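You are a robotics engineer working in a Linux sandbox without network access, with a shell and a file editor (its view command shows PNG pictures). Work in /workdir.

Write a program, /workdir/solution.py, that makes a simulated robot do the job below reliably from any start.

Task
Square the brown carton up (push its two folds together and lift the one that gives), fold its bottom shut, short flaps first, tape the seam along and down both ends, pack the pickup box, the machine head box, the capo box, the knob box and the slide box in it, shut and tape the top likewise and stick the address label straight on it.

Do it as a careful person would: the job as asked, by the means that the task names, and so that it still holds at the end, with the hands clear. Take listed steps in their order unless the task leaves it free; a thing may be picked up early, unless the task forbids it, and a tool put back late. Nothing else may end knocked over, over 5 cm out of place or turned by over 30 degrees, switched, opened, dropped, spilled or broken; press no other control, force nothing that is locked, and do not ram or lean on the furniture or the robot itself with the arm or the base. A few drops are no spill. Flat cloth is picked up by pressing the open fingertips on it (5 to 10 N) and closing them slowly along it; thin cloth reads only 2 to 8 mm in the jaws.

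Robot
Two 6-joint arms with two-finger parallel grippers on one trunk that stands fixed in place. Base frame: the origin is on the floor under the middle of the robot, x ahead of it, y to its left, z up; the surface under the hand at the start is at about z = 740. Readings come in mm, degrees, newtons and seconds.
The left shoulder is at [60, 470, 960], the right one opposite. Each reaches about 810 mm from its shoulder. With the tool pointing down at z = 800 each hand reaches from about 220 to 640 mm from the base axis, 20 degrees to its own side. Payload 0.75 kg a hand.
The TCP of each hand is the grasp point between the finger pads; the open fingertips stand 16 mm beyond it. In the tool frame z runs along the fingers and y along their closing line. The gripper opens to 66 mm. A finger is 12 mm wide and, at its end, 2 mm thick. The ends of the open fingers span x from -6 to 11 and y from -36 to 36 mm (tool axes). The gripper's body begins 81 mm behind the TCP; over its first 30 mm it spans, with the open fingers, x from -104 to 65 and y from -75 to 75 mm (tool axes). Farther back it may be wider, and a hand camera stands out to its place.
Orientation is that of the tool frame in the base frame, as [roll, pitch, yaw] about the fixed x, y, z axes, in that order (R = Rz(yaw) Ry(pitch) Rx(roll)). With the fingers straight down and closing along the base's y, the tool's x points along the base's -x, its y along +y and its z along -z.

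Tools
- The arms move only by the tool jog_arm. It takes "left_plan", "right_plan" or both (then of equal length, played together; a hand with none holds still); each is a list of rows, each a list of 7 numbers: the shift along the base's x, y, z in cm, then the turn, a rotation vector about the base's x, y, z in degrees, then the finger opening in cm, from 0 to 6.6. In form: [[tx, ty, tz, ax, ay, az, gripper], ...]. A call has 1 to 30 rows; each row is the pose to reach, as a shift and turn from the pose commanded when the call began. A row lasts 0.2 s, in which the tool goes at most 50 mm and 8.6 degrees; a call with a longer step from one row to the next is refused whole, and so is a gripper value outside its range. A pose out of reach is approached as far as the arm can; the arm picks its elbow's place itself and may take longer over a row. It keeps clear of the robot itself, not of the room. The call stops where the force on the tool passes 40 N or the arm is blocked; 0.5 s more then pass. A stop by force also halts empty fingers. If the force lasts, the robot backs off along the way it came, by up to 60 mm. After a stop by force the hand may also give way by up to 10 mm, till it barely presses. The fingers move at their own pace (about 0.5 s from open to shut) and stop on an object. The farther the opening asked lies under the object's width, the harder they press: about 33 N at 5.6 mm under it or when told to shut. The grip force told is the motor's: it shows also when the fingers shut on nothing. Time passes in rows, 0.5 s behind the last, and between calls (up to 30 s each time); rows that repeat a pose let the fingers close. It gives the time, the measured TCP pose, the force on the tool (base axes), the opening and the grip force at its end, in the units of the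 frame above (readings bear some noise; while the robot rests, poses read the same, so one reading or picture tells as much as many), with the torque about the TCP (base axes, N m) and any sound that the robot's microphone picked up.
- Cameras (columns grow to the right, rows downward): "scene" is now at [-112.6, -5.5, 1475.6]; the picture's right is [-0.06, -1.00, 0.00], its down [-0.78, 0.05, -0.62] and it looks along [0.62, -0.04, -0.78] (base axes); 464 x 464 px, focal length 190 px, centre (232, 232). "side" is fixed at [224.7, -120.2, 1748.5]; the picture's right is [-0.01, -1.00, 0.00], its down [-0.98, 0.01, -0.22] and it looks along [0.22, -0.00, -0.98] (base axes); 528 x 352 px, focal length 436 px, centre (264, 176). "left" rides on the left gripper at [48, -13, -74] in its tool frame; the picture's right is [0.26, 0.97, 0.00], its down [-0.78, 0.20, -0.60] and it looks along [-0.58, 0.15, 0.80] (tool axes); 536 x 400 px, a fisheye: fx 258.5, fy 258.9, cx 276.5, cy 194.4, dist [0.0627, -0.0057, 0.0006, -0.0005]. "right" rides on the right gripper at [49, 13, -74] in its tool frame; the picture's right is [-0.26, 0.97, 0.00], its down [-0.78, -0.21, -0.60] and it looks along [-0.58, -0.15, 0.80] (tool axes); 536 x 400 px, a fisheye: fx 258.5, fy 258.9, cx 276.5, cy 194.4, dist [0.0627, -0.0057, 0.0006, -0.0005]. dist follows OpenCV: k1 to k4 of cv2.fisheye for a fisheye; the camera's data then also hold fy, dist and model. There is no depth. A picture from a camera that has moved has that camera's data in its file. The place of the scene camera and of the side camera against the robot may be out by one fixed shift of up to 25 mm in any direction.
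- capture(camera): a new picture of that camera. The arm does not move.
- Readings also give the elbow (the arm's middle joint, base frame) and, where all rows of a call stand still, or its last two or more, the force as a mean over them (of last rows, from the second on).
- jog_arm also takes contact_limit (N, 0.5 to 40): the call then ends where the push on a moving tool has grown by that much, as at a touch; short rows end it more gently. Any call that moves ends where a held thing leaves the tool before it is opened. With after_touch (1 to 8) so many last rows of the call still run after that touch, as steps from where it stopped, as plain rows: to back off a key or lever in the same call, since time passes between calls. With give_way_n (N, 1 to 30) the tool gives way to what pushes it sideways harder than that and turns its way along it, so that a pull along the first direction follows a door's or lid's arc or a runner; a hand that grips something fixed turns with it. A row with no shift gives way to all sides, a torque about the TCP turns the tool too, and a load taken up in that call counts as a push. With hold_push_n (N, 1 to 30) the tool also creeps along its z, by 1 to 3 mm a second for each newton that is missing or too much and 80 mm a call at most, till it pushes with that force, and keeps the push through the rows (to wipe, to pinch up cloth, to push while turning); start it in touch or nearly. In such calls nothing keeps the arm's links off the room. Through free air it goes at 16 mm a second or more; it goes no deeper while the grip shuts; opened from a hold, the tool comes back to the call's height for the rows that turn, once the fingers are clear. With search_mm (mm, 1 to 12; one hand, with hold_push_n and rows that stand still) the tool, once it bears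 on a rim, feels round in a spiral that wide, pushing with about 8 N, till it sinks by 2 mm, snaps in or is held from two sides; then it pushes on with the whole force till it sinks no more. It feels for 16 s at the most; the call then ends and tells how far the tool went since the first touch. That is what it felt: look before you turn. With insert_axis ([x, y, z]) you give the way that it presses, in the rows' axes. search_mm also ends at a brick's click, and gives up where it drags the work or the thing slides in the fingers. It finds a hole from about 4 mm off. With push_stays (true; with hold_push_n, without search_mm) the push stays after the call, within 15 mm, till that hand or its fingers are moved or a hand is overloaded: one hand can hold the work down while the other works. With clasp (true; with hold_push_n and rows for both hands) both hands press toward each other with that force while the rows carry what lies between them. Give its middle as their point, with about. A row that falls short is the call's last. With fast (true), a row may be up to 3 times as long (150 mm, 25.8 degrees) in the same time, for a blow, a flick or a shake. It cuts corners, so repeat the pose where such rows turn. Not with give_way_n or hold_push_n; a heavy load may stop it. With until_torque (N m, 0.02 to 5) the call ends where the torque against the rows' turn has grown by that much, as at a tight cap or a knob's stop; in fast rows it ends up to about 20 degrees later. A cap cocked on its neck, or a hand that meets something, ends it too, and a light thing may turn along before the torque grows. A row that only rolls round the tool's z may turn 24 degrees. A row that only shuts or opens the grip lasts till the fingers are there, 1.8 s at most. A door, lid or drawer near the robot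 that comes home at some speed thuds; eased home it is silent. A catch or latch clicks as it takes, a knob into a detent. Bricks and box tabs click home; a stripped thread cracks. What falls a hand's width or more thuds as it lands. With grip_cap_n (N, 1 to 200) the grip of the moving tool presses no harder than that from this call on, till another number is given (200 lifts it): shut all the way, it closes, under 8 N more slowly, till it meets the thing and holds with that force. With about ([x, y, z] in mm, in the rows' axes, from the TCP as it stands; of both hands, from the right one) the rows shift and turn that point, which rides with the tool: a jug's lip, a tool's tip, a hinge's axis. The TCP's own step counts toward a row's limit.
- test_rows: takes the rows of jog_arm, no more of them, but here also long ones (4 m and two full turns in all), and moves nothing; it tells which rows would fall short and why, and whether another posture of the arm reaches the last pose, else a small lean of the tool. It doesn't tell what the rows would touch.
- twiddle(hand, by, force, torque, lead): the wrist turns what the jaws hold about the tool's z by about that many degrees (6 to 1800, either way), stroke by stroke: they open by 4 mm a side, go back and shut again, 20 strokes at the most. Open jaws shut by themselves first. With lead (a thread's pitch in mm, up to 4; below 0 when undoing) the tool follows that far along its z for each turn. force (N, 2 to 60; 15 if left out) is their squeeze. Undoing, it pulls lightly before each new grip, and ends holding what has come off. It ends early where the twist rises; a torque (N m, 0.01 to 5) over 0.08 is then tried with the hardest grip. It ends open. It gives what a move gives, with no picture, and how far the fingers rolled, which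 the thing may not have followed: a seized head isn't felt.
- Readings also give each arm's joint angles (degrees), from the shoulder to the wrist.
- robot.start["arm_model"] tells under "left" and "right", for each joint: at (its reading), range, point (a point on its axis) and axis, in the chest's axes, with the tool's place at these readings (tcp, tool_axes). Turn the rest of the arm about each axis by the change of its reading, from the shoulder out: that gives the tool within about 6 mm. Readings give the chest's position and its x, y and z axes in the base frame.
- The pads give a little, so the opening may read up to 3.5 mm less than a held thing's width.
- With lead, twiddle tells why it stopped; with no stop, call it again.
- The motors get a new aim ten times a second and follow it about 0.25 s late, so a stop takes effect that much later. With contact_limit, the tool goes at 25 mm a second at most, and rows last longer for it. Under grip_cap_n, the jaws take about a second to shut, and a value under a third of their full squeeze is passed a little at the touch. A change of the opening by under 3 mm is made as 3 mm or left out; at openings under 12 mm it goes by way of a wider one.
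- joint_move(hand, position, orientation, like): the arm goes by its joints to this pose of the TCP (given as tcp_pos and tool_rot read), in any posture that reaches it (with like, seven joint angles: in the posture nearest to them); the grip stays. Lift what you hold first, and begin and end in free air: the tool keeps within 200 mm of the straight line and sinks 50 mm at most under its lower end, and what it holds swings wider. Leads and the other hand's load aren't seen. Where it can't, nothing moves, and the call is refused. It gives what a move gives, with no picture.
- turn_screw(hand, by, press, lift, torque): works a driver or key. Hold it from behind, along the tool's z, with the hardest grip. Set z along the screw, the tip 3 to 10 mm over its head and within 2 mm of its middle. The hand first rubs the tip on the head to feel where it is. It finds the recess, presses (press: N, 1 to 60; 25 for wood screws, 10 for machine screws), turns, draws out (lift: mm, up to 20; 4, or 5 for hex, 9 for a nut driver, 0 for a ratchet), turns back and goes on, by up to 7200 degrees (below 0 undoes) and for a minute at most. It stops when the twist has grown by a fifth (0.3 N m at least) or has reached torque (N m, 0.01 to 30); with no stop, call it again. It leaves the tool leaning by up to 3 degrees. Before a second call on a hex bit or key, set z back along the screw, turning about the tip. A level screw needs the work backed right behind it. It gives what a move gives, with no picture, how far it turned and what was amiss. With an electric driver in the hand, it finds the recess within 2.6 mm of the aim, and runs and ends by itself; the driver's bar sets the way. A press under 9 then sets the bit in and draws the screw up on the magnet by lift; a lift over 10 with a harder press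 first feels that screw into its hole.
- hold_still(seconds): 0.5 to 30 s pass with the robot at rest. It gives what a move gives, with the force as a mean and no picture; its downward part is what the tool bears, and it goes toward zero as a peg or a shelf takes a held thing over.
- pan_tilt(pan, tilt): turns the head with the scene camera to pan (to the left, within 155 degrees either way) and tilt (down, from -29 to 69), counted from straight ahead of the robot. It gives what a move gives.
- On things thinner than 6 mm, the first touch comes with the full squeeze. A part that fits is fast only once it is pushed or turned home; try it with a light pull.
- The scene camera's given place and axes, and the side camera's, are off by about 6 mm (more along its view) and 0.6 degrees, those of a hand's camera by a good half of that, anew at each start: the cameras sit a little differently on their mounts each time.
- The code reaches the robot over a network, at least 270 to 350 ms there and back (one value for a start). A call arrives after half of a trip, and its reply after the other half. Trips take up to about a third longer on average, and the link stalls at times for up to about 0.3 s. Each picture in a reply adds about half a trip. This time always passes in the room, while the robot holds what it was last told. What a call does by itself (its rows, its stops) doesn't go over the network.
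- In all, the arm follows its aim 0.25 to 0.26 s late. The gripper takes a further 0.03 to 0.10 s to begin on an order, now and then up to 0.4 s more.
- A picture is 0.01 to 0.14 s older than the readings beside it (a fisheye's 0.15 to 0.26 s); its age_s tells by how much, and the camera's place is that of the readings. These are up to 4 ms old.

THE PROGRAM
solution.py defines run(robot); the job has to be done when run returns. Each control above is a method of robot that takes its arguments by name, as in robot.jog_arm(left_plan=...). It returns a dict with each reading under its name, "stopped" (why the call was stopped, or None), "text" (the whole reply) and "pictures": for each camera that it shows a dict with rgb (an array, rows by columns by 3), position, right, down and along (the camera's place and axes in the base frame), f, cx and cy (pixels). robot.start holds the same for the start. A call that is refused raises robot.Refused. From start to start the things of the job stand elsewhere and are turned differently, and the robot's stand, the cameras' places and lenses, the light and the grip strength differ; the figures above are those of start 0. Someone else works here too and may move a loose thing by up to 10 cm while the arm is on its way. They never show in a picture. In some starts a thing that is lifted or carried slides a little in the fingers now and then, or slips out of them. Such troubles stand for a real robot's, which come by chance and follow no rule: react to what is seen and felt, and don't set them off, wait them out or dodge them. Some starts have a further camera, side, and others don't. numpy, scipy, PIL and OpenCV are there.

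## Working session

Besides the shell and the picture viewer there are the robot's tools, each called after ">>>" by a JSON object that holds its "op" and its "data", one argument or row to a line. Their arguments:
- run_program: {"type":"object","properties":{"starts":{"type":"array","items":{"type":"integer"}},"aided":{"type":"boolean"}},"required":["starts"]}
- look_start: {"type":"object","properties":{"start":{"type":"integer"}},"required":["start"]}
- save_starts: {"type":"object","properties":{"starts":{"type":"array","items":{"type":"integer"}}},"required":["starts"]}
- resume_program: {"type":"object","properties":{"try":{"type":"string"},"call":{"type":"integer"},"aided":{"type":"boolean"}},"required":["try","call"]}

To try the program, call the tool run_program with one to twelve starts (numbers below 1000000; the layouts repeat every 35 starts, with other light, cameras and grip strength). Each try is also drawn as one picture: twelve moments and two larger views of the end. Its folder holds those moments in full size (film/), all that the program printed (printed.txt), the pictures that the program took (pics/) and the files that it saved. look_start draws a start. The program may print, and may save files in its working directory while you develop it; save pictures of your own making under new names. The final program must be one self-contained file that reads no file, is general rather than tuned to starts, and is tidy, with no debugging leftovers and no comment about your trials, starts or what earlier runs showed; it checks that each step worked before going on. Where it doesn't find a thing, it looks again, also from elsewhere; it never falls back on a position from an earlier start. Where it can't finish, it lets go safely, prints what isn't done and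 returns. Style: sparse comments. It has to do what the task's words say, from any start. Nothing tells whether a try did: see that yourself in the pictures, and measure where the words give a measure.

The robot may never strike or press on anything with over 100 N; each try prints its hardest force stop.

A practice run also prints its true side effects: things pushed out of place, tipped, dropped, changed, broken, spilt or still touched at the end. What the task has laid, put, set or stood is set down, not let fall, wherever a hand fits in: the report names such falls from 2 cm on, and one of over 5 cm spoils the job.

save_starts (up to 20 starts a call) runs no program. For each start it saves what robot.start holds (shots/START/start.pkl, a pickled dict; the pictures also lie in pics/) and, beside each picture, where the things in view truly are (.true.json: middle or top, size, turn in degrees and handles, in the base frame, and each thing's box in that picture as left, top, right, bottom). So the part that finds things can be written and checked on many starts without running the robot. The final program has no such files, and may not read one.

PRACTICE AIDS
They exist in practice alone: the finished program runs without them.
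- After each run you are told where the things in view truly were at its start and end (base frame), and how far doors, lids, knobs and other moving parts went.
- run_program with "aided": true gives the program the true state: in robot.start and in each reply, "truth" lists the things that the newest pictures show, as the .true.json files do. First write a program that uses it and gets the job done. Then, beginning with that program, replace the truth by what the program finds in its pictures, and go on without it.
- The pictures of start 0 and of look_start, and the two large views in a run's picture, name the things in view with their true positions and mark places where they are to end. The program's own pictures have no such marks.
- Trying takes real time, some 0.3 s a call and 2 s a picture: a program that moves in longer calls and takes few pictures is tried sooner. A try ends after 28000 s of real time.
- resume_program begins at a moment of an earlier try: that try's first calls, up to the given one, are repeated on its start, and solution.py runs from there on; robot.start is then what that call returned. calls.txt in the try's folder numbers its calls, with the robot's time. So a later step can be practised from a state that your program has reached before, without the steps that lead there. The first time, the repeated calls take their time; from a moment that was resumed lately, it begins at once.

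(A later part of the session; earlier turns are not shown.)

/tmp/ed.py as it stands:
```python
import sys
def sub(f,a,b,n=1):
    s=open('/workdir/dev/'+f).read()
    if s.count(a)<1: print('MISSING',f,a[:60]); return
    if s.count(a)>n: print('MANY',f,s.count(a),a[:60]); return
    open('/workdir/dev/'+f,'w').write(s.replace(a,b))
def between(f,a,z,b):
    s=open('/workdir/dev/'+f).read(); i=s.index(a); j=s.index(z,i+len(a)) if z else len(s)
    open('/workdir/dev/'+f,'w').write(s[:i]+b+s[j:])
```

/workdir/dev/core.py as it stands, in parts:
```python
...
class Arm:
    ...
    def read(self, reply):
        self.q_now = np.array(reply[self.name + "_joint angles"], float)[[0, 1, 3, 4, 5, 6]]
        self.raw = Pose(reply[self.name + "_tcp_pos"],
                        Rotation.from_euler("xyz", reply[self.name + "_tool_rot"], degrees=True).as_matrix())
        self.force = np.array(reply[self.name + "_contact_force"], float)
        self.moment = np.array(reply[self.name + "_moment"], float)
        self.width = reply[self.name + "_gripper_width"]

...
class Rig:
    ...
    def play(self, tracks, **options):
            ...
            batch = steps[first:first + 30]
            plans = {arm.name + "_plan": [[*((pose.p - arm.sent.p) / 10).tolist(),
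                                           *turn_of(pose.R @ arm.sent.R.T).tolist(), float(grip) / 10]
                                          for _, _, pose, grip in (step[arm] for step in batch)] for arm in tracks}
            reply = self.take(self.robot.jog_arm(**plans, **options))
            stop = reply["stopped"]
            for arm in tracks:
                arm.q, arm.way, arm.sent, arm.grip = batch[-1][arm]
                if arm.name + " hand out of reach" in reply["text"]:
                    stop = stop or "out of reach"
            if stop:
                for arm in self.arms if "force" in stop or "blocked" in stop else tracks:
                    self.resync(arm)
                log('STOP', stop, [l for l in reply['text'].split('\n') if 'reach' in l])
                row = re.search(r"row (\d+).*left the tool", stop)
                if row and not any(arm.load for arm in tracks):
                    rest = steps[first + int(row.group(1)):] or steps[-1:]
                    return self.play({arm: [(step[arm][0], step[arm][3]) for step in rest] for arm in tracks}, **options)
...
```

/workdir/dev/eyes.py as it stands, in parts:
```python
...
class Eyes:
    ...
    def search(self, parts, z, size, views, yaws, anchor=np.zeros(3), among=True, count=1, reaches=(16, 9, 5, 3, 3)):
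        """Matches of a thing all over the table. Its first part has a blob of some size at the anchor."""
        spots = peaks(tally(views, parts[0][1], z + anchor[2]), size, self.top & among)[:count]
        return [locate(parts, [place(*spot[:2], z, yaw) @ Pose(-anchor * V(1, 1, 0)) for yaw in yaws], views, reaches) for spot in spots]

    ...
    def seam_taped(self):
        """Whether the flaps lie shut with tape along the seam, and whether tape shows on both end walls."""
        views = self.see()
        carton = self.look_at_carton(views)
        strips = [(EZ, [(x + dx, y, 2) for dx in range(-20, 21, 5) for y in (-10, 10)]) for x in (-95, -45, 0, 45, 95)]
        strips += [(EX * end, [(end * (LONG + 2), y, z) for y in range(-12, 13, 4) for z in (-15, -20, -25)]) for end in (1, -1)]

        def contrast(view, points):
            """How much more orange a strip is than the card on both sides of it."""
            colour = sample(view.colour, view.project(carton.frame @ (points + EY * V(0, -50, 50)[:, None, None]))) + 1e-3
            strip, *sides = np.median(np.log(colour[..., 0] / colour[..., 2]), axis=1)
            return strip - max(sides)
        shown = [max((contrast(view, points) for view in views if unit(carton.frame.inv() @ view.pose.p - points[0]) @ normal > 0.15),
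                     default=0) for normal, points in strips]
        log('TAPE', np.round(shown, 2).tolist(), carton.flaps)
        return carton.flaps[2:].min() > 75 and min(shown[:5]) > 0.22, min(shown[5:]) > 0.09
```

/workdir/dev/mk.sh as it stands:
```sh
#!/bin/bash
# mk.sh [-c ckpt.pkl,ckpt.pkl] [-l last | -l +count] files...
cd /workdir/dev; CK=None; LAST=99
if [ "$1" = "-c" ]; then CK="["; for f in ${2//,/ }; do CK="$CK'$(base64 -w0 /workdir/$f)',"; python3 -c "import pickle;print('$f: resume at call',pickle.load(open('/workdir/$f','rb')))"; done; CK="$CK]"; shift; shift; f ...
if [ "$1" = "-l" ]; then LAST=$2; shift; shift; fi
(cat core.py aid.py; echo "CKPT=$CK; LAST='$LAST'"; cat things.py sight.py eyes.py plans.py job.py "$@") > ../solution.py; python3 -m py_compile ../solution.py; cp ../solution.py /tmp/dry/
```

```bash
cd /workdir; grep -h "^TAPE" runs/097_start21/log.txt | sed -E 's/([0-9]\.[0-9]{2})[0-9]+/\1/g'; grep -h "^STOP out of" runs/0[6-9]*/log.txt | cut -c19-330 | sed 's/ out of reach, approached as far as the arm can//' | sort | uniq -c | sort -rn | head -24; grep -B3 -m1 "^STOP out of" runs/097_start18/log.txt | /tmp/f 200;  grep -E "^relocate" runs/097_start18/log.txt
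```

```text
TAPE [0.75, 0.80, 0.70, 0.58, 0.57, 0.33, 0.89] [90.  82.6 87.  84. ]
TAPE [0.81, 0.82, 0.75, 0.67, 0.62, 0.44, 0.88] [89.5 85.4 75.  86.9]
TAPE [0.80, 0.81, 0.75, 0.64, 0.63, 0.43, 0.85] [89.7 90.3 89.  85.7]
      3 ["left hand: row 2 (row 2: the arm would meet the robot's body; short by 5.0 mm and 0.0 degrees)"]
      2 ["left hand: row 3 (row 3: the arm would meet the robot's body; short by 6.0 mm and 0.0 degrees)"]
      2 ["left hand: row 3 (row 3: the arm would meet the robot's body; short by 5.0 mm and 0.0 degrees)"]
      1 ['left hand: row 26 (row 26: joint 4 at its end (1 is at the shoulder); short by 15.0 mm and 5.0 degrees)']
      1 ["right hand: row 28 (row 28: the arm would meet the robot's body; short by 20.0 mm and 4.0 degrees)"]
      1 ["right hand: row 1 (row 1: the arm would meet the robot's body; short by 15.0 mm and 3.0 degrees)"]
      1 ["right hand: row 1 (row 1: the arm would meet the robot's body; short by 15.0 mm and 2.0 degrees)"]
      1 ["left hand: row 3 (row 3: the arm would meet the robot's body; short by 9.0 mm and 0.0 degrees)"]
      1 ["left hand: row 3 (row 3: the arm would meet the robot's body; short by 4.0 mm and 0.0 degrees)"]
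      1 ["left hand: row 2 (row 2: the arm would meet the robot's body; short by 6.0 mm and 0.0 degrees)"]
      1 ["left hand: row 17 (row 17: the arm would meet the robot's body; short by 5.0 mm and 0.0 degrees)"]
      1 ["left hand: row 1 (row 1: the arm would meet the robot's body; short by 5.0 mm and 0.0 degrees)"]
      1 ["left hand: row 1 (row 1: the arm would meet the robot's body; short by 23.0 mm and 2.0 degrees)"]
over #260 l e[-2.1 -0.2 0.5] F[ 1.3 -0.3 0.1] w31 | 
TEXT 261 left hand out of reach, approached as far as the arm can: row 3 (row 3: the arm would meet the robot's body; short by 5.0 mm and 0.0 degrees)
STOP out of reach ["left hand out of reach, approached as far as the arm can: row 3 (row 3: the arm would meet the robot's body; short by 5.0 mm and 0.0 degrees)"]
relocate machine head box left [436.4 168.5 756. ] [360. 265. 756.] -59.99999999999999
relocate machine head box left [439.1 169.4 756. ] [360. 265. 756.] -59.99999999999999
relocate pickup box left [337.4  66.7 759. ] [450. 220. 759.] 29.999999999999996
relocate knob box right [436.2 -33.3 754. ] [300.  25. 754.] 0.0
relocate knob box left [299.   25.1 754. ] [285. 235. 754.] 119.99999999999999
relocate slide box right [ 295.4 -224.6  756. ] [300.  25. 756.] 0.0
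relocate slide box left [ 276.5 -154.6  756. ] [315. 340. 756.] -149.99999999999997
relocate slide box left [ 276.5 -156.1  756. ] [315. 340. 756.] -149.99999999999997
relocate slide box left [ 275.5 -160.4  756. ] [330. 355. 756.] 119.99999999999999
relocate capo box right [515.  -44.1 753. ] [300.  25. 753.] 0.0
relocate capo box left [298.8  25.7 753. ] [555. 220. 753.] 0.0
```

```bash
cd /workdir/dev; cat > /tmp/e.py <<'E'
exec(open('/tmp/ed.py').read())
sub('core.py','''                if arm.name + " hand out of reach" in reply["text"]:
''','''                # One row on the way that falls a little short does no harm.
                slight = re.search(arm.name + r" hand out of reach.*: row (\\d+) \\(.*short by \\d\\.", reply["text"])
                if arm.name + " hand out of reach" in reply["text"] and not (slight and int(slight.group(1)) < len(batch)):
''')
sub('eyes.py','carton.flaps[2:].min() > 75 and min(shown','carton.flaps[2:].min() > 68 and min(shown')
sub('eyes.py',"np.round(shown, 2).tolist()","[round(float(s), 2) for s in shown]")
E
python3 /tmp/e.py; ./mk.sh stub.py; cat da.sh; timeout 500 ./da.sh 27 28 2>&1 | tail -6 | cut -c1-200
```

```text
#!/bin/bash
# dry-run many layouts, two at a time
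cd /workdir/dev; export OMP_NUM_THREADS=1 OPENBLAS_NUM_THREADS=1
echo ${@:-$(seq 0 34)} | tr ' ' '\n' | xargs -P2 -I{} sh -c 'python3 dry.py {} > /tmp/dry/{}.out 2>&1; echo {} $(grep -c relocate /tmp/dry/{}/log.txt) $(grep "^site" /tmp/dry/{}/log.txt | sed "s/site \(.\)[a-z]*/\1/; s/740\. *//; s/\.[0-9]*//g") $(grep "trying again" /tmp/dry/{}.out | sort | uniq -c | cut -c1-90) $(tail -1 /tmp/dry/{}.out | sed "s/<run_path>.//" | cut -c1-100)'
27 8 s 15 [ 378 -182 ] -52 168 l 14 [ 452 -170 ] -66 147 f 26 [ 410 -145 ] -104 46 dry ok, clock 1287
28 6 s 16 [ 378 -182 ] -52 64 l 31 [ 452 -170 ] -66 48 f 66 [ 350 -235 ] -104 28 dry ok, clock 1303
```

>>> {"op": "run_program", "data": {
  "starts": [16,18,30,27,28,31,32,33],
  "aided": true
}}

```text
start 16: the program ran to its end; ended at 1843 s after 992 calls; force stops 0; side effects: none; picture: runs/098_start16/film.png
truly, at the start (base frame, mm): brown carton middle [362.0, -279.0, 742.0], turned -58.0 degrees; pickup box middle [339.0, 173.0, 759.0], turned 68.0 degrees; brown carton inside top [324.0, -303.0, 823.0], turned -58.0 degrees; machine head box middle [408.0, 35.0, 756.0], turned -103.0 degrees; capo box middle [307.0, -5.0, 753.0], turned 91.0 degrees; knob box middle [537.0, -139.0, 754.0], turned -70.0 degrees; slide box middle [516.0, 190.0, 756.0], turned 115.0 degrees; address label middle [537.0, 40.0, 815.0], turned -73.0 degrees; brown carton left wall middle [341.0, -245.0, 748.0], turned to 2.0 degrees (shut 90.0, open 0.0); brown carton left bottom flap middle [267.0, -291.0, 748.0], turned to 0.0 degrees (shut 90.0, open 0.0); brown carton left top flap middle [415.0, -199.0, 748.0], turned to 0.0 degrees (shut 90.0, open 0.0); brown carton front bottom flap middle [285.0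, -328.0, 742.0], turned to 0.0 degrees (shut 90.0, open 0.0); brown carton front top flap middle [440.0, -231.0, 742.0], turned to 0.0 degrees (shut 90.0, open 0.0); brown carton back wall middle [447.0, -415.0, 751.0], turned to 178.0 degrees (shut 90.0, open 0.0); brown carton back bottom flap middle [369.0, -463.0, 751.0], turned to 0.0 degrees (shut 90.0, open 0.0); brown carton back top flap middle [524.0, -367.0, 751.0], turned to 0.0 degrees (shut 90.0, open 0.0)
truly, at the end (base frame, mm): brown carton middle [437.0, -124.0, 792.0], turned -53.0 degrees; address label middle [341.0, -203.0, 845.0], turned -141.0 degrees; brown carton right top flap middle [421.0, -241.0, 839.0], turned to 89.9 degrees (shut 90.0, open 0.0); brown carton left top flap middle [326.0, -109.0, 839.0], turned to 89.9 degrees (shut 90.0, open 0.0); brown carton left wall middle [300.0, -78.0, 792.0], turned to 88.1 degrees (shut 90.0, open 0.0); brown carton back top flap middle [342.0, -202.0, 843.0], turned to 90.1 degrees (shut 90.0, open 0.0); brown carton right wall middle [446.0, -273.0, 792.0], turned to 88.1 degrees (shut 90.0, open 0.0); label feeder middle [562.0, 47.0, 777.0], turned -73.0 degrees; brown carton front top flap middle [405.0, -148.0, 843.0], turned to 90.1 degrees (shut 90.0, open 0.0); red tape gun middle [428.0, -663.0, 769.0], turned -5.0 degrees; brown carton back wall middle [309.0, -226.0, 792.0], turned to 91.9 degrees (shut 90.0, open 0.0)
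truly, parts that move: brown carton left wall turns from 90 (shut) to 0 (open) degrees: 2 at the start, 2 to 91.4 on the way, 88.1 at the end; brown carton left bottom flap turns from 90 (shut) to 0 (open) degrees: 0 at the start, 0 to 94.7 on the way, 89.7 at the end; brown carton left top flap turns from 90 (shut) to 0 (open) degrees: 0 at the start, 0 to 93.6 on the way, 89.9 at the end; brown carton front bottom flap turns from 90 (shut) to 0 (open) degrees: 0 at the start, -3.2 to 90.3 on the way, 90 at the end; brown carton front top flap turns from 90 (shut) to 0 (open) degrees: 0 at the start, -37.9 to 90.3 on the way, 90.1 at the end; brown carton back wall turns from 90 (shut) to 0 (open) degrees: 178 at the start, 88.6 to 178 on the way, 91.9 at the end; brown carton back bottom flap turns from 90 (shut) to 0 (open) degrees: 0 at the start, -3.9 to 90.3 on the way, 90 at the end; brown carton back top flap turns from 90 (shut) to 0 (open) degrees: 0 at the start, -34.7 to 90.3 on the way, 90.1 at the end

start 18: the program ran to its end; ended at 2928 s after 1500 calls; force stops 0; side effects: none; picture: runs/098_start18/film.png
truly, at the start (base frame, mm): brown carton middle [480.0, -218.0, 742.0], turned -96.0 degrees; pickup box middle [343.0, 64.0, 759.0], turned 93.0 degrees; brown carton inside top [435.0, -213.0, 823.0], turned -96.0 degrees; machine head box middle [443.0, 165.0, 756.0], turned 88.0 degrees; capo box middle [568.0, -8.0, 753.0], turned -5.0 degrees; knob box middle [441.0, -38.0, 754.0], turned 31.0 degrees; slide box middle [298.0, -227.0, 756.0], turned -113.0 degrees; address label middle [523.0, 93.0, 815.0], turned -88.0 degrees; brown carton back bottom flap middle [371.0, -367.0, 751.0], turned to 0.0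 degrees (shut 90.0, open 0.0); label feeder middle [549.0, 93.0, 777.0], turned -88.0 degrees; brown carton back wall middle [462.0, -377.0, 751.0], turned to 178.0 degrees (shut 90.0, open 0.0); brown carton front bottom flap middle [389.0, -208.0, 742.0], turned to 0.0 degrees (shut 90.0, open 0.0); brown carton left bottom flap middle [397.0, -168.0, 748.0], turned to 0.0 degrees (shut 90.0, open 0.0); brown carton left wall middle [484.0, -178.0, 748.0], turned to 2.0 degrees (shut 90.0, open 0.0); brown carton back top flap middle [552.0, -387.0, 751.0], turned to 0.0 degrees (shut 90.0, open 0.0); brown carton front top flap middle [571.0, -228.0, 742.0], turned to 0.0 degrees (shut 90.0, open 0.0)
truly, at the end (base frame, mm): brown carton middle [451.0, -123.0, 792.0], turned -54.0 degrees; address label middle [353.0, -198.0, 845.0], turned -144.0 degrees; brown carton left top flap middle [340.0, -107.0, 839.0], turned to 89.9 degrees (shut 90.0, open 0.0); label feeder middle [548.0, 93.0, 777.0], turned -89.0 degrees; brown carton right top flap middle [433.0, -240.0, 839.0], turned to 89.9 degrees (shut 90.0, open 0.0); brown carton left wall middle [315.0, -75.0, 792.0], turned to 87.6 degrees (shut 90.0, open 0.0); red tape gun middle [470.0, -580.0, 769.0], turned -8.0 degrees; brown carton back top flap middle [355.0, -201.0, 843.0], turned to 90.2 degrees (shut 90.0, open 0.0); brown carton front top flap middle [418.0, -147.0, 843.0], turned to 90.1 degrees (shut 90.0, open 0.0); brown carton right wall middle [458.0, -272.0, 792.0], turned to 87.6 degrees (shut 90.0, open 0.0); brown carton back wall middle [322.0, -224.0, 792.0], turned to 92.4 degrees (shut 90.0, open 0.0)
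truly, parts that move: brown carton back bottom flap turns from 90 (shut) to 0 (open) degrees: 0 at the start, -2 to 90.3 on the way, 90 at the end; brown carton back wall turns from 90 (shut) to 0 (open) degrees: 178 at the start, 88.9 to 178 on the way, 92.4 at the end; brown carton front bottom flap turns from 90 (shut) to 0 (open) degrees: 0 at the start, -3.3 to 90.5 on the way, 90 at the end; brown carton left bottom flap turns from 90 (shut) to 0 (open) degrees: 0 at the start, 0 to 95.8 on the way, 89.7 at the end; brown carton left wall turns from 90 (shut) to 0 (open) degrees: 2 at the start, 2 to 91.1 on the way, 87.6 at the end; brown carton back top flap turns from 90 (shut) to 0 (open) degrees: 0 at the start, -37.6 to 90.3 on the way, 90.2 at the end; brown carton front top flap turns from 90 (shut) to 0 (open) degrees: 0 at the start, -36.6 to 90.3 on the way, 90.1 at the end; brown carton right bottom flap turns from 90 (shut) to 0 (open) degrees: -0 at the start, -0 to 93.8 on the way, 89.7 at the end
trying again: stopped in row 5 (left hand): the held thing left the tool; the commanded pose is now the measured one
trying again: the pickup box has slipped out
trying again: stopped in row 5 (right hand): the held thing left the tool; the commanded pose is now the measured one
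trying again: the capo box has slipped out
trying again: out of reach

start 30: the program ran to its end; ended at 2836 s after 1675 calls; force stops 24, the hardest at 62 N; side effects: none; picture: runs/098_start30/film.png
truly, at the start (base frame, mm): brown carton middle [372.0, -224.0, 742.0], turned -88.0 degrees; pickup box middle [305.0, 80.0, 759.0], turned -86.0 degrees; brown carton inside top [328.0, -225.0, 823.0], turned -88.0 degrees; machine head box middle [314.0, 172.0, 756.0], turned -175.0 degrees; capo box middle [300.0, -32.0, 753.0], turned 129.0 degrees; knob box middle [492.0, 216.0, 754.0], turned 65.0 degrees; slide box middle [548.0, -181.0, 756.0], turned -85.0 degrees; address label middle [446.0, 59.0, 815.0], turned -113.0 degrees; brown carton back top flap middle [470.0, -380.0, 751.0], turned to 0.0 degrees (shut 90.0, open 0.0); brown carton back wall middle [378.0, -384.0, 751.0], turned to 178.0 degrees (shut 90.0, open 0.0); brown carton front top flap middle [464.0, -220.0, 742.0], turned to 0.0 degrees (shut 90.0, open 0.0); brown carton left top flap middle [458.0, -180.0, 748.0], turned to 0.0 degrees (shut 90.0, open 0.0); brown carton back bottom flap middle [287.0, -387.0, 751.0], turned to 0.0 degrees (shut 90.0, open 0.0); brown carton left wall middle [371.0, -184.0, 748.0], turned to 2.0 degrees (shut 90.0, open 0.0); carton leaflet middle [740.0, -233.0, 873.0], turned -92.0 degrees; brown carton front bottom flap middle [281.0, -227.0, 742.0], turned to 0.0 degrees (shut 90.0, open 0.0)
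truly, at the end (base frame, mm): brown carton middle [429.0, -124.0, 792.0], turned -56.0 degrees; address label middle [330.0, -194.0, 845.0], turned -145.0 degrees; label feeder middle [470.0, 49.0, 777.0], turned -113.0 degrees; brown carton left top flap middle [318.0, -104.0, 839.0], turned to 89.9 degrees (shut 90.0, open 0.0); brown carton right top flap middle [407.0, -240.0, 839.0], turned to 89.9 degrees (shut 90.0, open 0.0); brown carton left wall middle [294.0, -71.0, 792.0], turned to 88.1 degrees (shut 90.0, open 0.0); brown carton right wall middle [431.0, -273.0, 792.0], turned to 88.1 degrees (shut 90.0, open 0.0); brown carton front top flap middle [395.0, -146.0, 843.0], turned to 90.1 degrees (shut 90.0, open 0.0); brown carton back top flap middle [330.0, -197.0, 843.0], turned to 90.2 degrees (shut 90.0, open 0.0); brown carton back wall middle [296.0, -219.0, 792.0], turned to 91.9 degrees (shut 90.0, open 0.0); red tape gun middle [550.0, -633.0, 769.0], turned 11.0 degrees
truly, parts that move: brown carton back top flap turns from 90 (shut) to 0 (open) degrees: 0 at the start, -35.2 to 90.3 on the way, 90.2 at the end; brown carton back wall turns from 90 (shut) to 0 (open) degrees: 178 at the start, 89 to 178 on the way, 91.9 at the end; brown carton front top flap turns from 90 (shut) to 0 (open) degrees: 0 at the start, -39.7 to 90.3 on the way, 90.1 at the end; brown carton left top flap turns from 90 (shut) to 0 (open) degrees: 0 at the start, 0 to 93.6 on the way, 89.9 at the end; brown carton back bottom flap turns from 90 (shut) to 0 (open) degrees: 0 at the start, -2 to 90.3 on the way, 90 at the end; brown carton left wall turns from 90 (shut) to 0 (open) degrees: 2 at the start, 2 to 91 on the way, 88.1 at the end; brown carton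 front bottom flap turns from 90 (shut) to 0 (open) degrees: 0 at the start, -3.4 to 90.3 on the way, 90 at the end; brown carton right wall turns from 90 (shut) to 0 (open) degrees: 2 at the start, 2 to 91 on the way, 88.1 at the end
again: stopped in row 3 (left hand): the force on the tool passed its limit at 40 N (the readings are from after the stop); the commanded pose is now the measured one
trying again: stopped in row 5 (left hand): the force on the tool passed its limit at 40 N (the readings are from after the stop); the commanded pose is now the measured one
trying again: stopped in row 5 (left hand): the force on the tool passed its limit at 53 N (the readings are from after the stop); the commanded pose is now the measured one
trying again: stopped in row 5 (left hand): the force on the tool passed its limit at 48 N (the readings are from after the stop); the commanded pose is now the measured one
trying again: stopped in row 3 (left hand): the force on the tool passed its limit at 58 N (the readings are from after the stop); the commanded pose is now the measured one
trying again: stopped in row 6 (left hand): the force on the tool passed its limit at 40 N (the readings are from after the stop); the commanded pose is now the measured one
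trying again: stopped in row 6 (left hand): the force on the tool passed its limit at 59 N (the readings are from after the stop); the commanded pose is now the measured one
trying again: stopped in row 5 (left hand): the force on the tool passed its limit at 48 N (the readings are from after the stop); the commanded pose is now the measured one
trying again: stopped in row 5 (left hand): the force on the tool passed its limit at 52 N (the readings are from after the stop); the commanded pose is now the measured one
trying again: stopped in row 5 (left hand): the force on the tool passed its limit at 56 N (the readings are from after the stop); the commanded pose is now the measured one
trying again: stopped in row 4 (left hand): the force on the tool passed its limit at 40 N (the readings are from after the stop); the commanded pose is now the measured one
trying again: stopped in row 5 (left hand): the force on the tool passed its limit at 49 N (the readings are from after the stop); the commanded pose is now the measured one
trying again: stopped in row 5 (left hand): the force on the tool passed its limit at 55 N (the readings are from after the stop); the commanded pose is now the measured one
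trying again: the pickup box isn't gripped
trying again: stopped in row 2 (right hand): the force on the tool passed its limit at 44 N (the readings are from after the stop); the commanded pose is now the measured one
trying again: out of reach

start 27: the program ran to its end; ended at 2038 s after 1096 calls; force stops 0; side effects: none; picture: runs/098_start27/film.png
truly, at the start (base frame, mm): brown carton middle [410.0, -130.0, 742.0], turned -90.0 degrees; pickup box middle [288.0, 184.0, 759.0], turned 151.0 degrees; brown carton inside top [365.0, -130.0, 823.0], turned -90.0 degrees; machine head box middle [415.0, 273.0, 756.0], turned -82.0 degrees; capo box middle [315.0, 21.0, 753.0], turned -6.0 degrees; knob box middle [335.0, 94.0, 754.0], turned 85.0 degrees; slide box middle [409.0, 156.0, 756.0], turned 64.0 degrees; address label middle [520.0, 170.0, 815.0], turned -90.0 degrees; brown carton left bottom flap middle [323.0, -90.0, 748.0], turned to 0.0 degrees (shut 90.0, open 0.0); brown carton front bottom flap middle [319.0, -130.0, 742.0], turned to 0.0 degrees (shut 90.0, open 0.0); brown carton left wall middle [410.0, -90.0, 748.0], turned to 2.0 degrees (shut 90.0, open 0.0); brown carton back bottom flap middle [319.0, -290.0, 751.0], turned to 0.0 degrees (shut 90.0, open 0.0); label feeder middle [546.0, 170.0, 777.0], turned -90.0 degrees; brown carton back wall middle [410.0, -290.0, 751.0], turned to 178.0 degrees (shut 90.0, open 0.0); brown carton left top flap middle [497.0, -90.0, 748.0], turned to 0.0 degrees (shut 90.0, open 0.0); brown carton front top flap middle [501.0, -130.0, 742.0], turned to 0.0 degrees (shut 90.0, open 0.0)
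truly, at the end (base frame, mm): brown carton middle [437.0, -124.0, 792.0], turned -52.0 degrees; address label middle [343.0, -203.0, 845.0], turned -141.0 degrees; brown carton left top flap middle [326.0, -111.0, 839.0], turned to 90.0 degrees (shut 90.0, open 0.0); label feeder middle [546.0, 170.0, 777.0], turned -90.0 degrees; brown carton right top flap middle [423.0, -242.0, 839.0], turned to 90.0 degrees (shut 90.0, open 0.0); red tape gun middle [455.0, -555.0, 769.0], turned 14.0 degrees; brown carton left wall middle [300.0, -80.0, 792.0], turned to 87.6 degrees (shut 90.0, open 0.0); brown carton back top flap middle [344.0, -204.0, 843.0], turned to 90.3 degrees (shut 90.0, open 0.0); brown carton right wall middle [449.0, -273.0, 792.0], turned to 87.6 degrees (shut 90.0, open 0.0); brown carton front top flap middle [405.0, -149.0, 843.0], turned to 90.1 degrees (shut 90.0, open 0.0); brown carton back wall middle [312.0, -229.0, 792.0], turned to 92.4 degrees (shut 90.0, open 0.0)
truly, parts that move: brown carton left bottom flap turns from 90 (shut) to 0 (open) degrees: 0 at the start, 0 to 99 on the way, 89.7 at the end; brown carton front bottom flap turns from 90 (shut) to 0 (open) degrees: 0 at the start, -3.1 to 90.5 on the way, 90 at the end; brown carton left wall turns from 90 (shut) to 0 (open) degrees: 2 at the start, 2 to 91.3 on the way, 87.6 at the end; brown carton back bottom flap turns from 90 (shut) to 0 (open) degrees: 0 at the start, -2.5 to 90.3 on the way, 90 at the end; brown carton back wall turns from 90 (shut) to 0 (open) degrees: 178 at the start, 88.7 to 178 on the way, 92.4 at the end; brown carton left top flap turns from 90 (shut) to 0 (open) degrees: 0 at the start, 0 to 93.6 on the way, 90 at the end; brown carton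 front top flap turns from 90 (shut) to 0 (open) degrees: 0 at the start, -40.7 to 90.3 on the way, 90.1 at the end; brown carton back top flap turns from 90 (shut) to 0 (open) degrees: 0 at the start, -35.8 to 90.3 on the way, 90.3 at the end
trying again: stopped in row 5 (left hand): the held thing left the tool; the commanded pose is now the measured one
trying again: the pickup box has slipped out
trying again: stopped in row 5 (left hand): the held thing left the tool; the commanded pose is now the measured one
trying again: the machine head box has slipped out
trying again: out of reach

start 28: the program ran to its end; ended at 1300 s after 683 calls; force stops 0; side effects: none; picture: runs/098_start28/film.png
truly, at the start (base frame, mm): brown carton middle [399.0, -170.0, 742.0], turned -81.0 degrees; pickup box middle [347.0, 134.0, 759.0], turned 39.0 degrees; brown carton inside top [355.0, -177.0, 823.0], turned -81.0 degrees; machine head box middle [494.0, 226.0, 756.0], turned 94.0 degrees; capo box middle [368.0, 36.0, 753.0], turned 9.0 degrees; knob box middle [410.0, 293.0, 754.0], turned -79.0 degrees; slide box middle [653.0, 108.0, 756.0], turned -142.0 degrees; address label middle [458.0, 78.0, 815.0], turned -90.0 degrees; brown carton left bottom flap middle [307.0, -144.0, 748.0], turned to 0.0 degrees (shut 90.0, open 0.0); brown carton left wall middle [393.0, -130.0, 748.0], turned to 2.0 degrees (shut 90.0, open 0.0); label feeder middle [484.0, 78.0, 777.0], turned -90.0 degrees; brown carton front bottom flap middle [309.0, -184.0, 742.0], turned to 0.0 degrees (shut 90.0, open 0.0); brown carton left top flap middle [479.0, -117.0, 748.0], turned to 0.0 degrees (shut 90.0, open 0.0); brown carton front top flap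 middle [489.0, -156.0, 742.0], turned to 0.0 degrees (shut 90.0, open 0.0); brown carton back bottom flap middle [334.0, -342.0, 751.0], turned to 0.0 degrees (shut 90.0, open 0.0); brown carton back wall middle [424.0, -328.0, 751.0], turned to 178.0 degrees (shut 90.0, open 0.0)
truly, at the end (base frame, mm): brown carton middle [434.0, -122.0, 792.0], turned -53.0 degrees; pickup box middle [378.0, 244.0, 759.0], turned 123.0 degrees; brown carton inside top [369.0, -171.0, 748.0], turned -53.0 degrees; machine head box middle [494.0, 226.0, 756.0], turned 94.0 degrees; capo box middle [339.0, 329.0, 753.0], turned 60.0 degrees; knob box middle [410.0, 294.0, 754.0], turned -78.0 degrees; slide box middle [546.0, 181.0, 756.0], turned -132.0 degrees; address label middle [458.0, 78.0, 815.0], turned -90.0 degrees; label feeder middle [484.0, 78.0, 777.0], turned -90.0 degrees; brown carton right top flap middle [444.0, -271.0, 880.0], turned to -0.0 degrees (shut 90.0, open 0.0); brown carton back top flap middle [296.0, -234.0, 881.0], turned to -20.0 degrees (shut 90.0, open 0.0); red tape gun middle [484.0, -578.0, 769.0], turned 13.0 degrees; brown carton right wall middle [444.0, -272.0, 792.0], turned to 87.6 degrees (shut 90.0, open 0.0); brown carton back wall middle [307.0, -226.0, 792.0], turned to 92.4 degrees (shut 90.0, open 0.0); brown carton left top flap middle [297.0, -77.0, 880.0], turned to 0.2 degrees (shut 90.0, open 0.0); brown carton left wall middle [297.0, -77.0, 792.0], turned to 87.6 degrees (shut 90.0, open 0.0)
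truly, parts that move: brown carton left bottom flap turns from 90 (shut) to 0 (open) degrees: 0 at the start, 0 to 96.9 on the way, 89.8 at the end; brown carton left wall turns from 90 (shut) to 0 (open) degrees: 2 at the start, 2 to 91.9 on the way, 87.6 at the end; brown carton front bottom flap turns from 90 (shut) to 0 (open) degrees: 0 at the start, -3.3 to 90.5 on the way, 90.1 at the end; brown carton left top flap turns from 90 (shut) to 0 (open) degrees: 0 at the start, 0 to 0.2 on the way, 0.2 at the end; brown carton front top flap turns from 90 (shut) to 0 (open) degrees: 0 at the start, -32.8 to 5.1 on the way, -13.6 at the end; brown carton back bottom flap turns from 90 (shut) to 0 (open) degrees: 0 at the start, -5.5 to 90.3 on the way, 90 at the end; brown carton back wall turns from 90 (shut) to 0 (open) degrees: 178 at the start, 88.1 to 178 on the way, 92.4 at the end; brown carton back top flap turns from 90 (shut) to 0 (open) degrees: 0 at the start, -44.9 to 4.1 on the way, -20 at the end
trying again: out of reach
TROUBLE 9 the pickup box isn't packed

start 31: the program ran to its end; ended at 2975 s after 1556 calls; force stops 33, the hardest at 56 N; side effects: none; picture: runs/098_start31/film.png
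truly, at the start (base frame, mm): pickup box middle [314.0, 103.0, 759.0], turned -41.0 degrees; brown carton inside top [477.0, -313.0, 823.0], turned -102.0 degrees; machine head box middle [438.0, -15.0, 756.0], turned 100.0 degrees; capo box middle [336.0, -45.0, 753.0], turned -26.0 degrees; knob box middle [347.0, -156.0, 754.0], turned -135.0 degrees; slide box middle [643.0, -151.0, 756.0], turned -94.0 degrees; address label middle [578.0, -27.0, 815.0], turned -71.0 degrees; brown carton back bottom flap middle [398.0, -460.0, 751.0], turned to 0.0 degrees (shut 90.0, open 0.0); brown carton front bottom flap middle [431.0, -304.0, 742.0], turned to 0.0 degrees (shut 90.0, open 0.0); brown carton left bottom flap middle [443.0, -265.0, 748.0], turned to 0.0 degrees (shut 90.0, open 0.0); brown carton back wall middle [488.0, -479.0, 751.0], turned to 178.0 degrees (shut 90.0, open 0.0); brown carton right bottom flap middle [394.0, -500.0, 745.0], turned to -0.0 degrees (shut 90.0, open 0.0); brown carton left wall middle [529.0, -283.0, 748.0], turned to 2.0 degrees (shut 90.0, open 0.0); brown carton back top flap middle [577.0, -498.0, 751.0], turned to 0.0 degrees (shut 90.0, open 0.0); brown carton front top flap middle [610.0, -341.0, 742.0], turned to 0.0 degrees (shut 90.0, open 0.0); brown carton left top flap middle [614.0, -301.0, 748.0], turned to 0.0 degrees (shut 90.0, open 0.0)
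truly, at the end (base frame, mm): brown carton middle [443.0, -132.0, 792.0], turned -54.0 degrees; pickup box middle [369.0, 257.0, 759.0], turned -90.0 degrees; brown carton inside top [377.0, -180.0, 748.0], turned -54.0 degrees; machine head box middle [270.0, 262.0, 756.0], turned 90.0 degrees; capo box middle [345.0, 174.0, 753.0], turned 0.0 degrees; knob box middle [423.0, 133.0, 754.0], turned -121.0 degrees; slide box middle [316.0, 103.0, 756.0], turned -59.0 degrees; address label middle [578.0, -27.0, 815.0], turned -71.0 degrees; brown carton left wall middle [307.0, -85.0, 792.0], turned to 87.6 degrees (shut 90.0, open 0.0); brown carton left top flap middle [307.0, -85.0, 880.0], turned to 0.0 degrees (shut 90.0, open 0.0); brown carton left bottom flap middle [333.0, -117.0, 745.0], turned to 89.8 degrees (shut 90.0, open 0.0); brown carton right top flap middle [452.0, -281.0, 880.0], turned to 0.0 degrees (shut 90.0, open 0.0); brown carton front top flap middle [451.0, -127.0, 883.0], turned to -12.9 degrees (shut 90.0, open 0.0); brown carton back top flap middle [305.0, -242.0, 882.0], turned to -19.1 degrees (shut 90.0, open 0.0); brown carton front bottom flap middle [411.0, -156.0, 742.0], turned to 90.1 degrees (shut 90.0, open 0.0); label feeder middle [602.0, -18.0, 777.0], turned -71.0 degrees
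truly, parts that move: brown carton back bottom flap turns from 90 (shut) to 0 (open) degrees: 0 at the start, -4.1 to 90.3 on the way, 90.1 at the end; brown carton front bottom flap turns from 90 (shut) to 0 (open) degrees: 0 at the start, -3.2 to 90.3 on the way, 90.1 at the end; brown carton left bottom flap turns from 90 (shut) to 0 (open) degrees: 0 at the start, 0 to 99.4 on the way, 89.8 at the end; brown carton back wall turns from 90 (shut) to 0 (open) degrees: 178 at the start, 89 to 178 on the way, 92.4 at the end; brown carton right bottom flap turns from 90 (shut) to 0 (open) degrees: -0 at the start, -0.1 to 90.3 on the way, 89.8 at the end; brown carton left wall turns from 90 (shut) to 0 (open) degrees: 2 at the start, 2 to 91 on the way, 87.6 at the end; brown carton back top flap turns from 90 (shut) to 0 (open) degrees: 0 at the start, -43 to 4 on the way, -19.1 at the end; brown carton front top flap turns from 90 (shut) to 0 (open) degrees: 0 at the start, -31.7 to 4.6 on the way, -12.9 at the end
e is now the measured one
trying again: stopped in row 5 (left hand): the force on the tool passed its limit at 56 N (the readings are from after the stop); the commanded pose is now the measured one
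trying again: stopped in row 6 (left hand): the force on the tool passed its limit at 47 N (the readings are from after the stop); the commanded pose is now the measured one
trying again: stopped in row 7 (left hand): the force on the tool passed its limit at 40 N (the readings are from after the stop); the commanded pose is now the measured one
trying again: stopped in row 5 (left hand): the force on the tool passed its limit at 40 N (the readings are from after the stop); the commanded pose is now the measured one
trying again: stopped in row 6 (left hand): the force on the tool passed its limit at 45 N (the readings are from after the stop); the commanded pose is now the measured one
trying again: stopped in row 5 (left hand): the force on the tool passed its limit at 40 N (the readings are from after the stop); the commanded pose is now the measured one
trying again: stopped in row 7 (left hand): the force on the tool passed its limit at 49 N (the readings are from after the stop); the commanded pose is now the measured one
trying again: stopped in row 6 (left hand): the force on the tool passed its limit at 46 N (the readings are from after the stop); the commanded pose is now the measured one
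trying again: stopped in row 5 (left hand): the force on the tool passed its limit at 40 N (the readings are from after the stop); the commanded pose is now the measured one
trying again: stopped in row 7 (left hand): the force on the tool passed its limit at 40 N (the readings are from after the stop); the commanded pose is now the measured one
trying again: stopped in row 4 (left hand): the force on the tool passed its limit at 49 N (the readings are from after the stop); the commanded pose is now the measured one
trying again: stopped in row 5 (left hand): the force on the tool passed its limit at 40 N (the readings are from after the stop); the commanded pose is now the measured one
trying again: stopped in row 5 (left hand): the force on the tool passed its limit at 40 N (the readings are from after the stop); the commanded pose is now the measured one
trying again: stopped in row 5 (left hand): the force on the tool passed its limit at 40 N (the readings are from after the stop); the commanded pose is now the measured one
TROUBLE 9 the pickup box isn't packed

start 32: the program ran to its end; ended at 2722 s after 1412 calls; force stops 0; side effects: none; picture: runs/098_start32/film.png
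truly, at the start (base frame, mm): pickup box middle [394.0, 148.0, 759.0], turned 89.0 degrees; brown carton inside top [440.0, -144.0, 823.0], turned -98.0 degrees; machine head box middle [418.0, 266.0, 756.0], turned 164.0 degrees; capo box middle [289.0, 74.0, 753.0], turned 115.0 degrees; knob box middle [419.0, 43.0, 754.0], turned -63.0 degrees; slide box middle [592.0, 52.0, 756.0], turned -91.0 degrees; address label middle [520.0, 170.0, 815.0], turned -90.0 degrees; brown carton front bottom flap middle [394.0, -137.0, 742.0], turned to 0.0 degrees (shut 90.0, open 0.0); brown carton left bottom flap middle [404.0, -98.0, 748.0], turned to 0.0 degrees (shut 90.0, open 0.0); brown carton back bottom flap middle [371.0, -296.0, 751.0], turned to 0.0 degrees (shut 90.0, open 0.0); brown carton left wall middle [490.0, -111.0, 748.0], turned to 2.0 degrees (shut 90.0, open 0.0); brown carton back wall middle [461.0, -309.0, 751.0], turned to 178.0 degrees (shut 90.0, open 0.0); brown carton front top flap middle [575.0, -164.0, 742.0], turned to 0.0 degrees (shut 90.0, open 0.0); brown carton left top flap middle [577.0, -124.0, 748.0], turned to 0.0 degrees (shut 90.0, open 0.0); label feeder middle [546.0, 170.0, 777.0], turned -90.0 degrees; brown carton back top flap middle [552.0, -322.0, 751.0], turned to 0.0 degrees (shut 90.0, open 0.0)
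truly, at the end (base frame, mm): brown carton middle [447.0, -129.0, 792.0], turned -54.0 degrees; address label middle [352.0, -207.0, 845.0], turned -143.0 degrees; label feeder middle [546.0, 170.0, 777.0], turned -90.0 degrees; brown carton left top flap middle [336.0, -114.0, 839.0], turned to 89.8 degrees (shut 90.0, open 0.0); brown carton right top flap middle [430.0, -247.0, 839.0], turned to 89.8 degrees (shut 90.0, open 0.0); brown carton left wall middle [311.0, -82.0, 792.0], turned to 87.6 degrees (shut 90.0, open 0.0); brown carton back top flap middle [352.0, -207.0, 843.0], turned to 90.1 degrees (shut 90.0, open 0.0); brown carton right wall middle [455.0, -278.0, 792.0], turned to 87.6 degrees (shut 90.0, open 0.0); brown carton front top flap middle [414.0, -153.0, 843.0], turned to 89.9 degrees (shut 90.0, open 0.0); red tape gun middle [504.0, -581.0, 769.0], turned -8.0 degrees; brown carton back wall middle [319.0, -231.0, 792.0], turned to 92.4 degrees (shut 90.0, open 0.0)
truly, parts that move: brown carton front bottom flap turns from 90 (shut) to 0 (open) degrees: 0 at the start, -3.9 to 90.3 on the way, 90 at the end; brown carton left bottom flap turns from 90 (shut) to 0 (open) degrees: 0 at the start, 0 to 99.7 on the way, 89.7 at the end; brown carton back bottom flap turns from 90 (shut) to 0 (open) degrees: 0 at the start, -1.9 to 90.3 on the way, 90 at the end; brown carton left wall turns from 90 (shut) to 0 (open) degrees: 2 at the start, 2 to 91.3 on the way, 87.6 at the end; brown carton back wall turns from 90 (shut) to 0 (open) degrees: 178 at the start, 88.7 to 178 on the way, 92.4 at the end; brown carton front top flap turns from 90 (shut) to 0 (open) degrees: 0 at the start, -32.4 to 90.3 on the way, 89.9 at the end; brown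 carton left top flap turns from 90 (shut) to 0 (open) degrees: 0 at the start, 0 to 93.6 on the way, 89.8 at the end; brown carton back top flap turns from 90 (shut) to 0 (open) degrees: 0 at the start, -46.5 to 90.3 on the way, 90.1 at the end
trying again: the long flaps aren't pressed down
trying again: the right arm can't work at [ 279.  -48. 1122.]
trying again: the right arm can't work at [ 279.  -48. 1122.]
trying again: the right arm can't work at [ 279.  -48. 1122.]
trying again: the tape doesn't take
not made sure: the tape down the ends

start 33: the program ran to its end; ended at 1089 s after 673 calls; force stops 0; side effects: none; picture: runs/098_start33/film.png
truly, at the start (base frame, mm): brown carton middle [462.0, -90.0, 742.0], turned -89.0 degrees; pickup box middle [345.0, 211.0, 759.0], turned 19.0 degrees; brown carton inside top [418.0, -91.0, 823.0], turned -89.0 degrees; machine head box middle [479.0, 215.0, 756.0], turned 9.0 degrees; capo box middle [389.0, 91.0, 753.0], turned -53.0 degrees; knob box middle [513.0, 127.0, 754.0], turned -131.0 degrees; slide box middle [600.0, 93.0, 756.0], turned -94.0 degrees; address label middle [627.0, 212.0, 815.0], turned -79.0 degrees; brown carton left bottom flap middle [374.0, -52.0, 748.0], turned to 0.0 degrees (shut 90.0, open 0.0); brown carton front bottom flap middle [371.0, -93.0, 742.0], turned to 0.0 degrees (shut 90.0, open 0.0); brown carton back bottom flap middle [375.0, -252.0, 751.0], turned to 0.0 degrees (shut 90.0, open 0.0); brown carton left wall middle [461.0, -50.0, 748.0], turned to 2.0 degrees (shut 90.0, open 0.0); brown carton back wall middle [467.0, -250.0, 751.0], turned to 178.0 degrees (shut 90.0, open 0.0); brown carton left top flap middle [549.0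, -48.0, 748.0], turned to 0.0 degrees (shut 90.0, open 0.0); brown carton front top flap middle [554.0, -88.0, 742.0], turned to 0.0 degrees (shut 90.0, open 0.0); brown carton back top flap middle [558.0, -248.0, 751.0], turned to 0.0 degrees (shut 90.0, open 0.0)
truly, at the end (base frame, mm): pickup box middle [345.0, 211.0, 759.0], turned 19.0 degrees; brown carton inside top [418.0, -91.0, 823.0], turned -89.0 degrees; machine head box middle [394.0, 292.0, 756.0], turned 120.0 degrees; capo box middle [481.0, 296.0, 753.0], turned -90.0 degrees; knob box middle [317.0, 340.0, 754.0], turned -90.0 degrees; slide box middle [601.0, 93.0, 756.0], turned -95.0 degrees; address label middle [627.0, 212.0, 815.0], turned -79.0 degrees; label feeder middle [652.0, 217.0, 777.0], turned -79.0 degrees; brown carton left top flap middle [549.0, -48.0, 748.0], turned to 0.0 degrees (shut 90.0, open 0.0); brown carton left wall middle [461.0, -50.0, 748.0], turned to 2.0 degrees (shut 90.0, open 0.0); brown carton front top flap middle [554.0, -88.0, 742.0], turned to 0.0 degrees (shut 90.0, open 0.0); brown carton left bottom flap middle [374.0, -52.0, 748.0], turned to 0.0 degrees (shut 90.0, open 0.0); brown carton front bottom flap middle [371.0, -93.0, 742.0], turned to 0.0 degrees (shut 90.0, open 0.0); red tape gun middle [465.0, -451.0, 769.0], turned 14.0 degrees; brown carton right bottom flap middle [380.0, -292.0, 745.0], turned to -0.0 degrees (shut 90.0, open 0.0); brown carton back top flap middle [558.0, -248.0, 751.0], turned to 0.0 degrees (shut 90.0, open 0.0)
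truly, parts that move: brown carton left bottom flap turns from 90 (shut) to 0 (open) degrees: 0 at the start, 0 to 0 on the way, 0 at the end; brown carton front bottom flap turns from 90 (shut) to 0 (open) degrees: 0 at the start, 0 to 0 on the way, 0 at the end; brown carton back bottom flap turns from 90 (shut) to 0 (open) degrees: 0 at the start, 0 to 0 on the way, 0 at the end; brown carton left wall turns from 90 (shut) to 0 (open) degrees: 2 at the start, 2 to 2 on the way, 2 at the end; brown carton back wall turns from 90 (shut) to 0 (open) degrees: 178 at the start, 178 to 178 on the way, 178 at the end; brown carton left top flap turns from 90 (shut) to 0 (open) degrees: 0 at the start, 0 to 0 on the way, 0 at the end; brown carton front top flap turns from 90 (shut) to 0 (open) degrees: 0 at the start, 0 to 0 on the way, 0 at the end; brown carton back top flap turns from 90 (shut) to 0 (open) degrees: 0 at the start, 0 to 0 on the way, 0 at the end
TROUBLE 1 the boxes are in the carton's way
```

```bash
cd /workdir; awk '/===== 9/,0' runs/098_start31/log.txt | grep -vE "begin aim|alt|see (machine|capo|knob|slide)" | sed 's/ (the readings.*//; s/ | C.*//; s/  */ /g' | cut -c1-150 | head -34; echo ......; grep -B7 -A6 -m1 "^STOP stopped.*force" runs/098_start30/log.txt | sed 's/ (the readings.*//; s/ | C.*//; s/  */ /g' | cut -c1-150; sed -n '/^def box_holds/,/^def [a-z]*_plans/p' dev/plans.py
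```

```text
===== 9 pack the boxes t 2359.4 call 1087
 see pickup box #1091 14/8 [943.2 -38.8 766. ] 94 err[ 584.2 -303.8 7. ] 4.5 [88. 38. 52.]
relocate slide box left [302.5 115.7 756. ] [360. 295. 756.] 90.0
begin pick left 1.3 [0] 1 [57.2 23.3 98.2 -3.2 57.4 -2.6]
gripped slide box #1105 l e[-1.4 -0.6 -1.8] F[-2.3 0.6 3.8] w31 
begin set_down left 1.4 [0] 1 [ 32. 12.4 119.6 -3.2 46.9 -55.8]
TEXT 1113 stops so far: 1, the hardest at 40 N
TEXT 1113 stopped in row 1 (left hand): the force on the tool passed its limit at 40 N
STOP stopped in row 1 (left hand): the force on the tool passed its limit at 40 N
over #1113 l e[0.2 0. 0.1] F[ 3.1 0.4 -0.7] w31 
STOP stopped in row 7 (left hand): the force on the tool passed its limit at 43 N
CARRY stopped in row 7 (left hand): the force on the tool passed its limit at 43 N
begin set_down left 0.8 [0] 1 [ 32. 12.4 119.6 -3.2 46.9 -55.8]
RESYNC left True [ 5.5 -2.3 19.4]
STOP stopped in row 6 (left hand): the force on the tool passed its limit at 40 N
CARRY stopped in row 6 (left hand): the force on the tool passed its limit at 40 N
begin set_down left 0.9 [0] 1 [ 32. 12.4 119.6 -3.2 46.9 -55.8]
RESYNC left True [ 1.5 -2. 8.3]
STOP stopped in row 6 (left hand): the force on the tool passed its limit at 46 N
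CARRY stopped in row 6 (left hand): the force on the tool passed its limit at 46 N
begin set_down left 0.9 [0] 1 [57.2 24.8 99. -3.2 55. -0.8]
RESYNC left True [ 3.7 -1.6 11.4]
over #1141 l e[-1.3 -0.2 0.3] F[ 0.8 -0.1 0.7] w31 
down #1142 l e[-2.4 -1.1 3.3] F[-4. 0.6 11. ] w31 
 see pickup box #1148 9/4 [943.6 -14.7 766. ] 94 err[ 578.6 -276.7 7. ] 4.2 [88. 38. 52.]
relocate slide box left [300.9 117.1 756. ] [360. 295. 756.] 90.0
begin pick left 0.1 [0] 1 [57.3 23. 98.8 -3.2 57.1 -1.4]
gripped slide box #1161 l e[-1.4 -1.4 -0.9] F[-2.4 0. 3.2] w31 
begin set_down left 1.4 [0] 1 [ 32. 12.4 119.6 -3.2 46.9 -55.8]
STOP stopped in row 1 (left hand): the force on the tool passed its limit at 40 N
over #1169 l e[-0.1 -0.2 -0.2] F[ 2. -0.1 -0.5] w31 
STOP stopped in row 8 (left hand): the force on the tool passed its limit at 40 N
CARRY stopped in row 8 (left hand): the force on the tool passed its limit at 40 N
begin set_down left 0.8 [0] 1 [ 32. 12.4 119.6 -3.2 46.9 -55.8]
......
TEXT 75 right_mean force: [0.69, -0.08, -0.12]
gripped pickup box #75 l e[-0.2 0.3 -0.3] F[-1.9 -1.1 8.3] w51 
begin set_down left 21.6 [0] 1 [ 32.7 9.1 124.1 1.2 31.7 6.8]
 see pickup box #81 61/26 [374.9 265.9 838.5] 148 err[-3.1 3.9 7.5] -1.7 [ 9.8 13.5]
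over #85 l e[ 1.7 -0.1 -1.2] F[ 4.8 -2.7 29.3] w53 | bbf=0 btf=0 rbf=-0 rtf=-0 
TEXT 86 stops so far: 1, the hardest at 54 N
TEXT 86 stopped in row 3 (left hand): the force on the tool passed its limit at 54 N
STOP stopped in row 3 (left hand): the force on the tool passed its limit at 54 N
CARRY stopped in row 3 (left hand): the force on the tool passed its limit at 54 N
begin set_down left 21.3 [0] 1 [ 32.7 9.1 124.1 1.2 31.7 6.8]
RESYNC left True [ 13.7 -15. 28.8]
 see pickup box #96 50/26 [374.2 267.3 845.1] 150 err[-1.8 3.3 4.1] -1.3 [17.6 6.8]
STOP stopped in row 1 (left hand): the force on the tool passed its limit at 42 N
over #99 l e[0.2 0.3 0.1] F[-1. -4.9 10.5] w53 | bbf=0 btf=0 rbf=-0 rtf=-0 
def box_holds(size, packing=False):
    """Ways to take a box across its width, the plainest first, as the tool in the box's frame."""
    most = min(16, size[0] / 2 - 18)
    if packing:
        keys = [(lean, 180, -most) for lean in (0, 10, 18)]
    else:
        keys = [(lean, roll, 8 * sind(lean)) for lean in (0, 14, 28, 40) for roll in (0, 180)]
        keys += [(lean, roll, x) for lean in (0, 20) for roll in (0, 180) for x in (most, -most)]
        keys += [(40, 0, -most / 2), (45, 0, -most / 2), (45, 180, -most / 2), (50, 0, -most / 2), (48, 0, 16 - size[0] / 2)]
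    return [place(0, 0, 0, end) @ tip(V(x, 0, size[2] / 2 - 17), pointing(0, lean, roll))
            for lean, roll, x in keys for end in (0, 180)]


def rake_plans(arm, box, size, hook, out):
```

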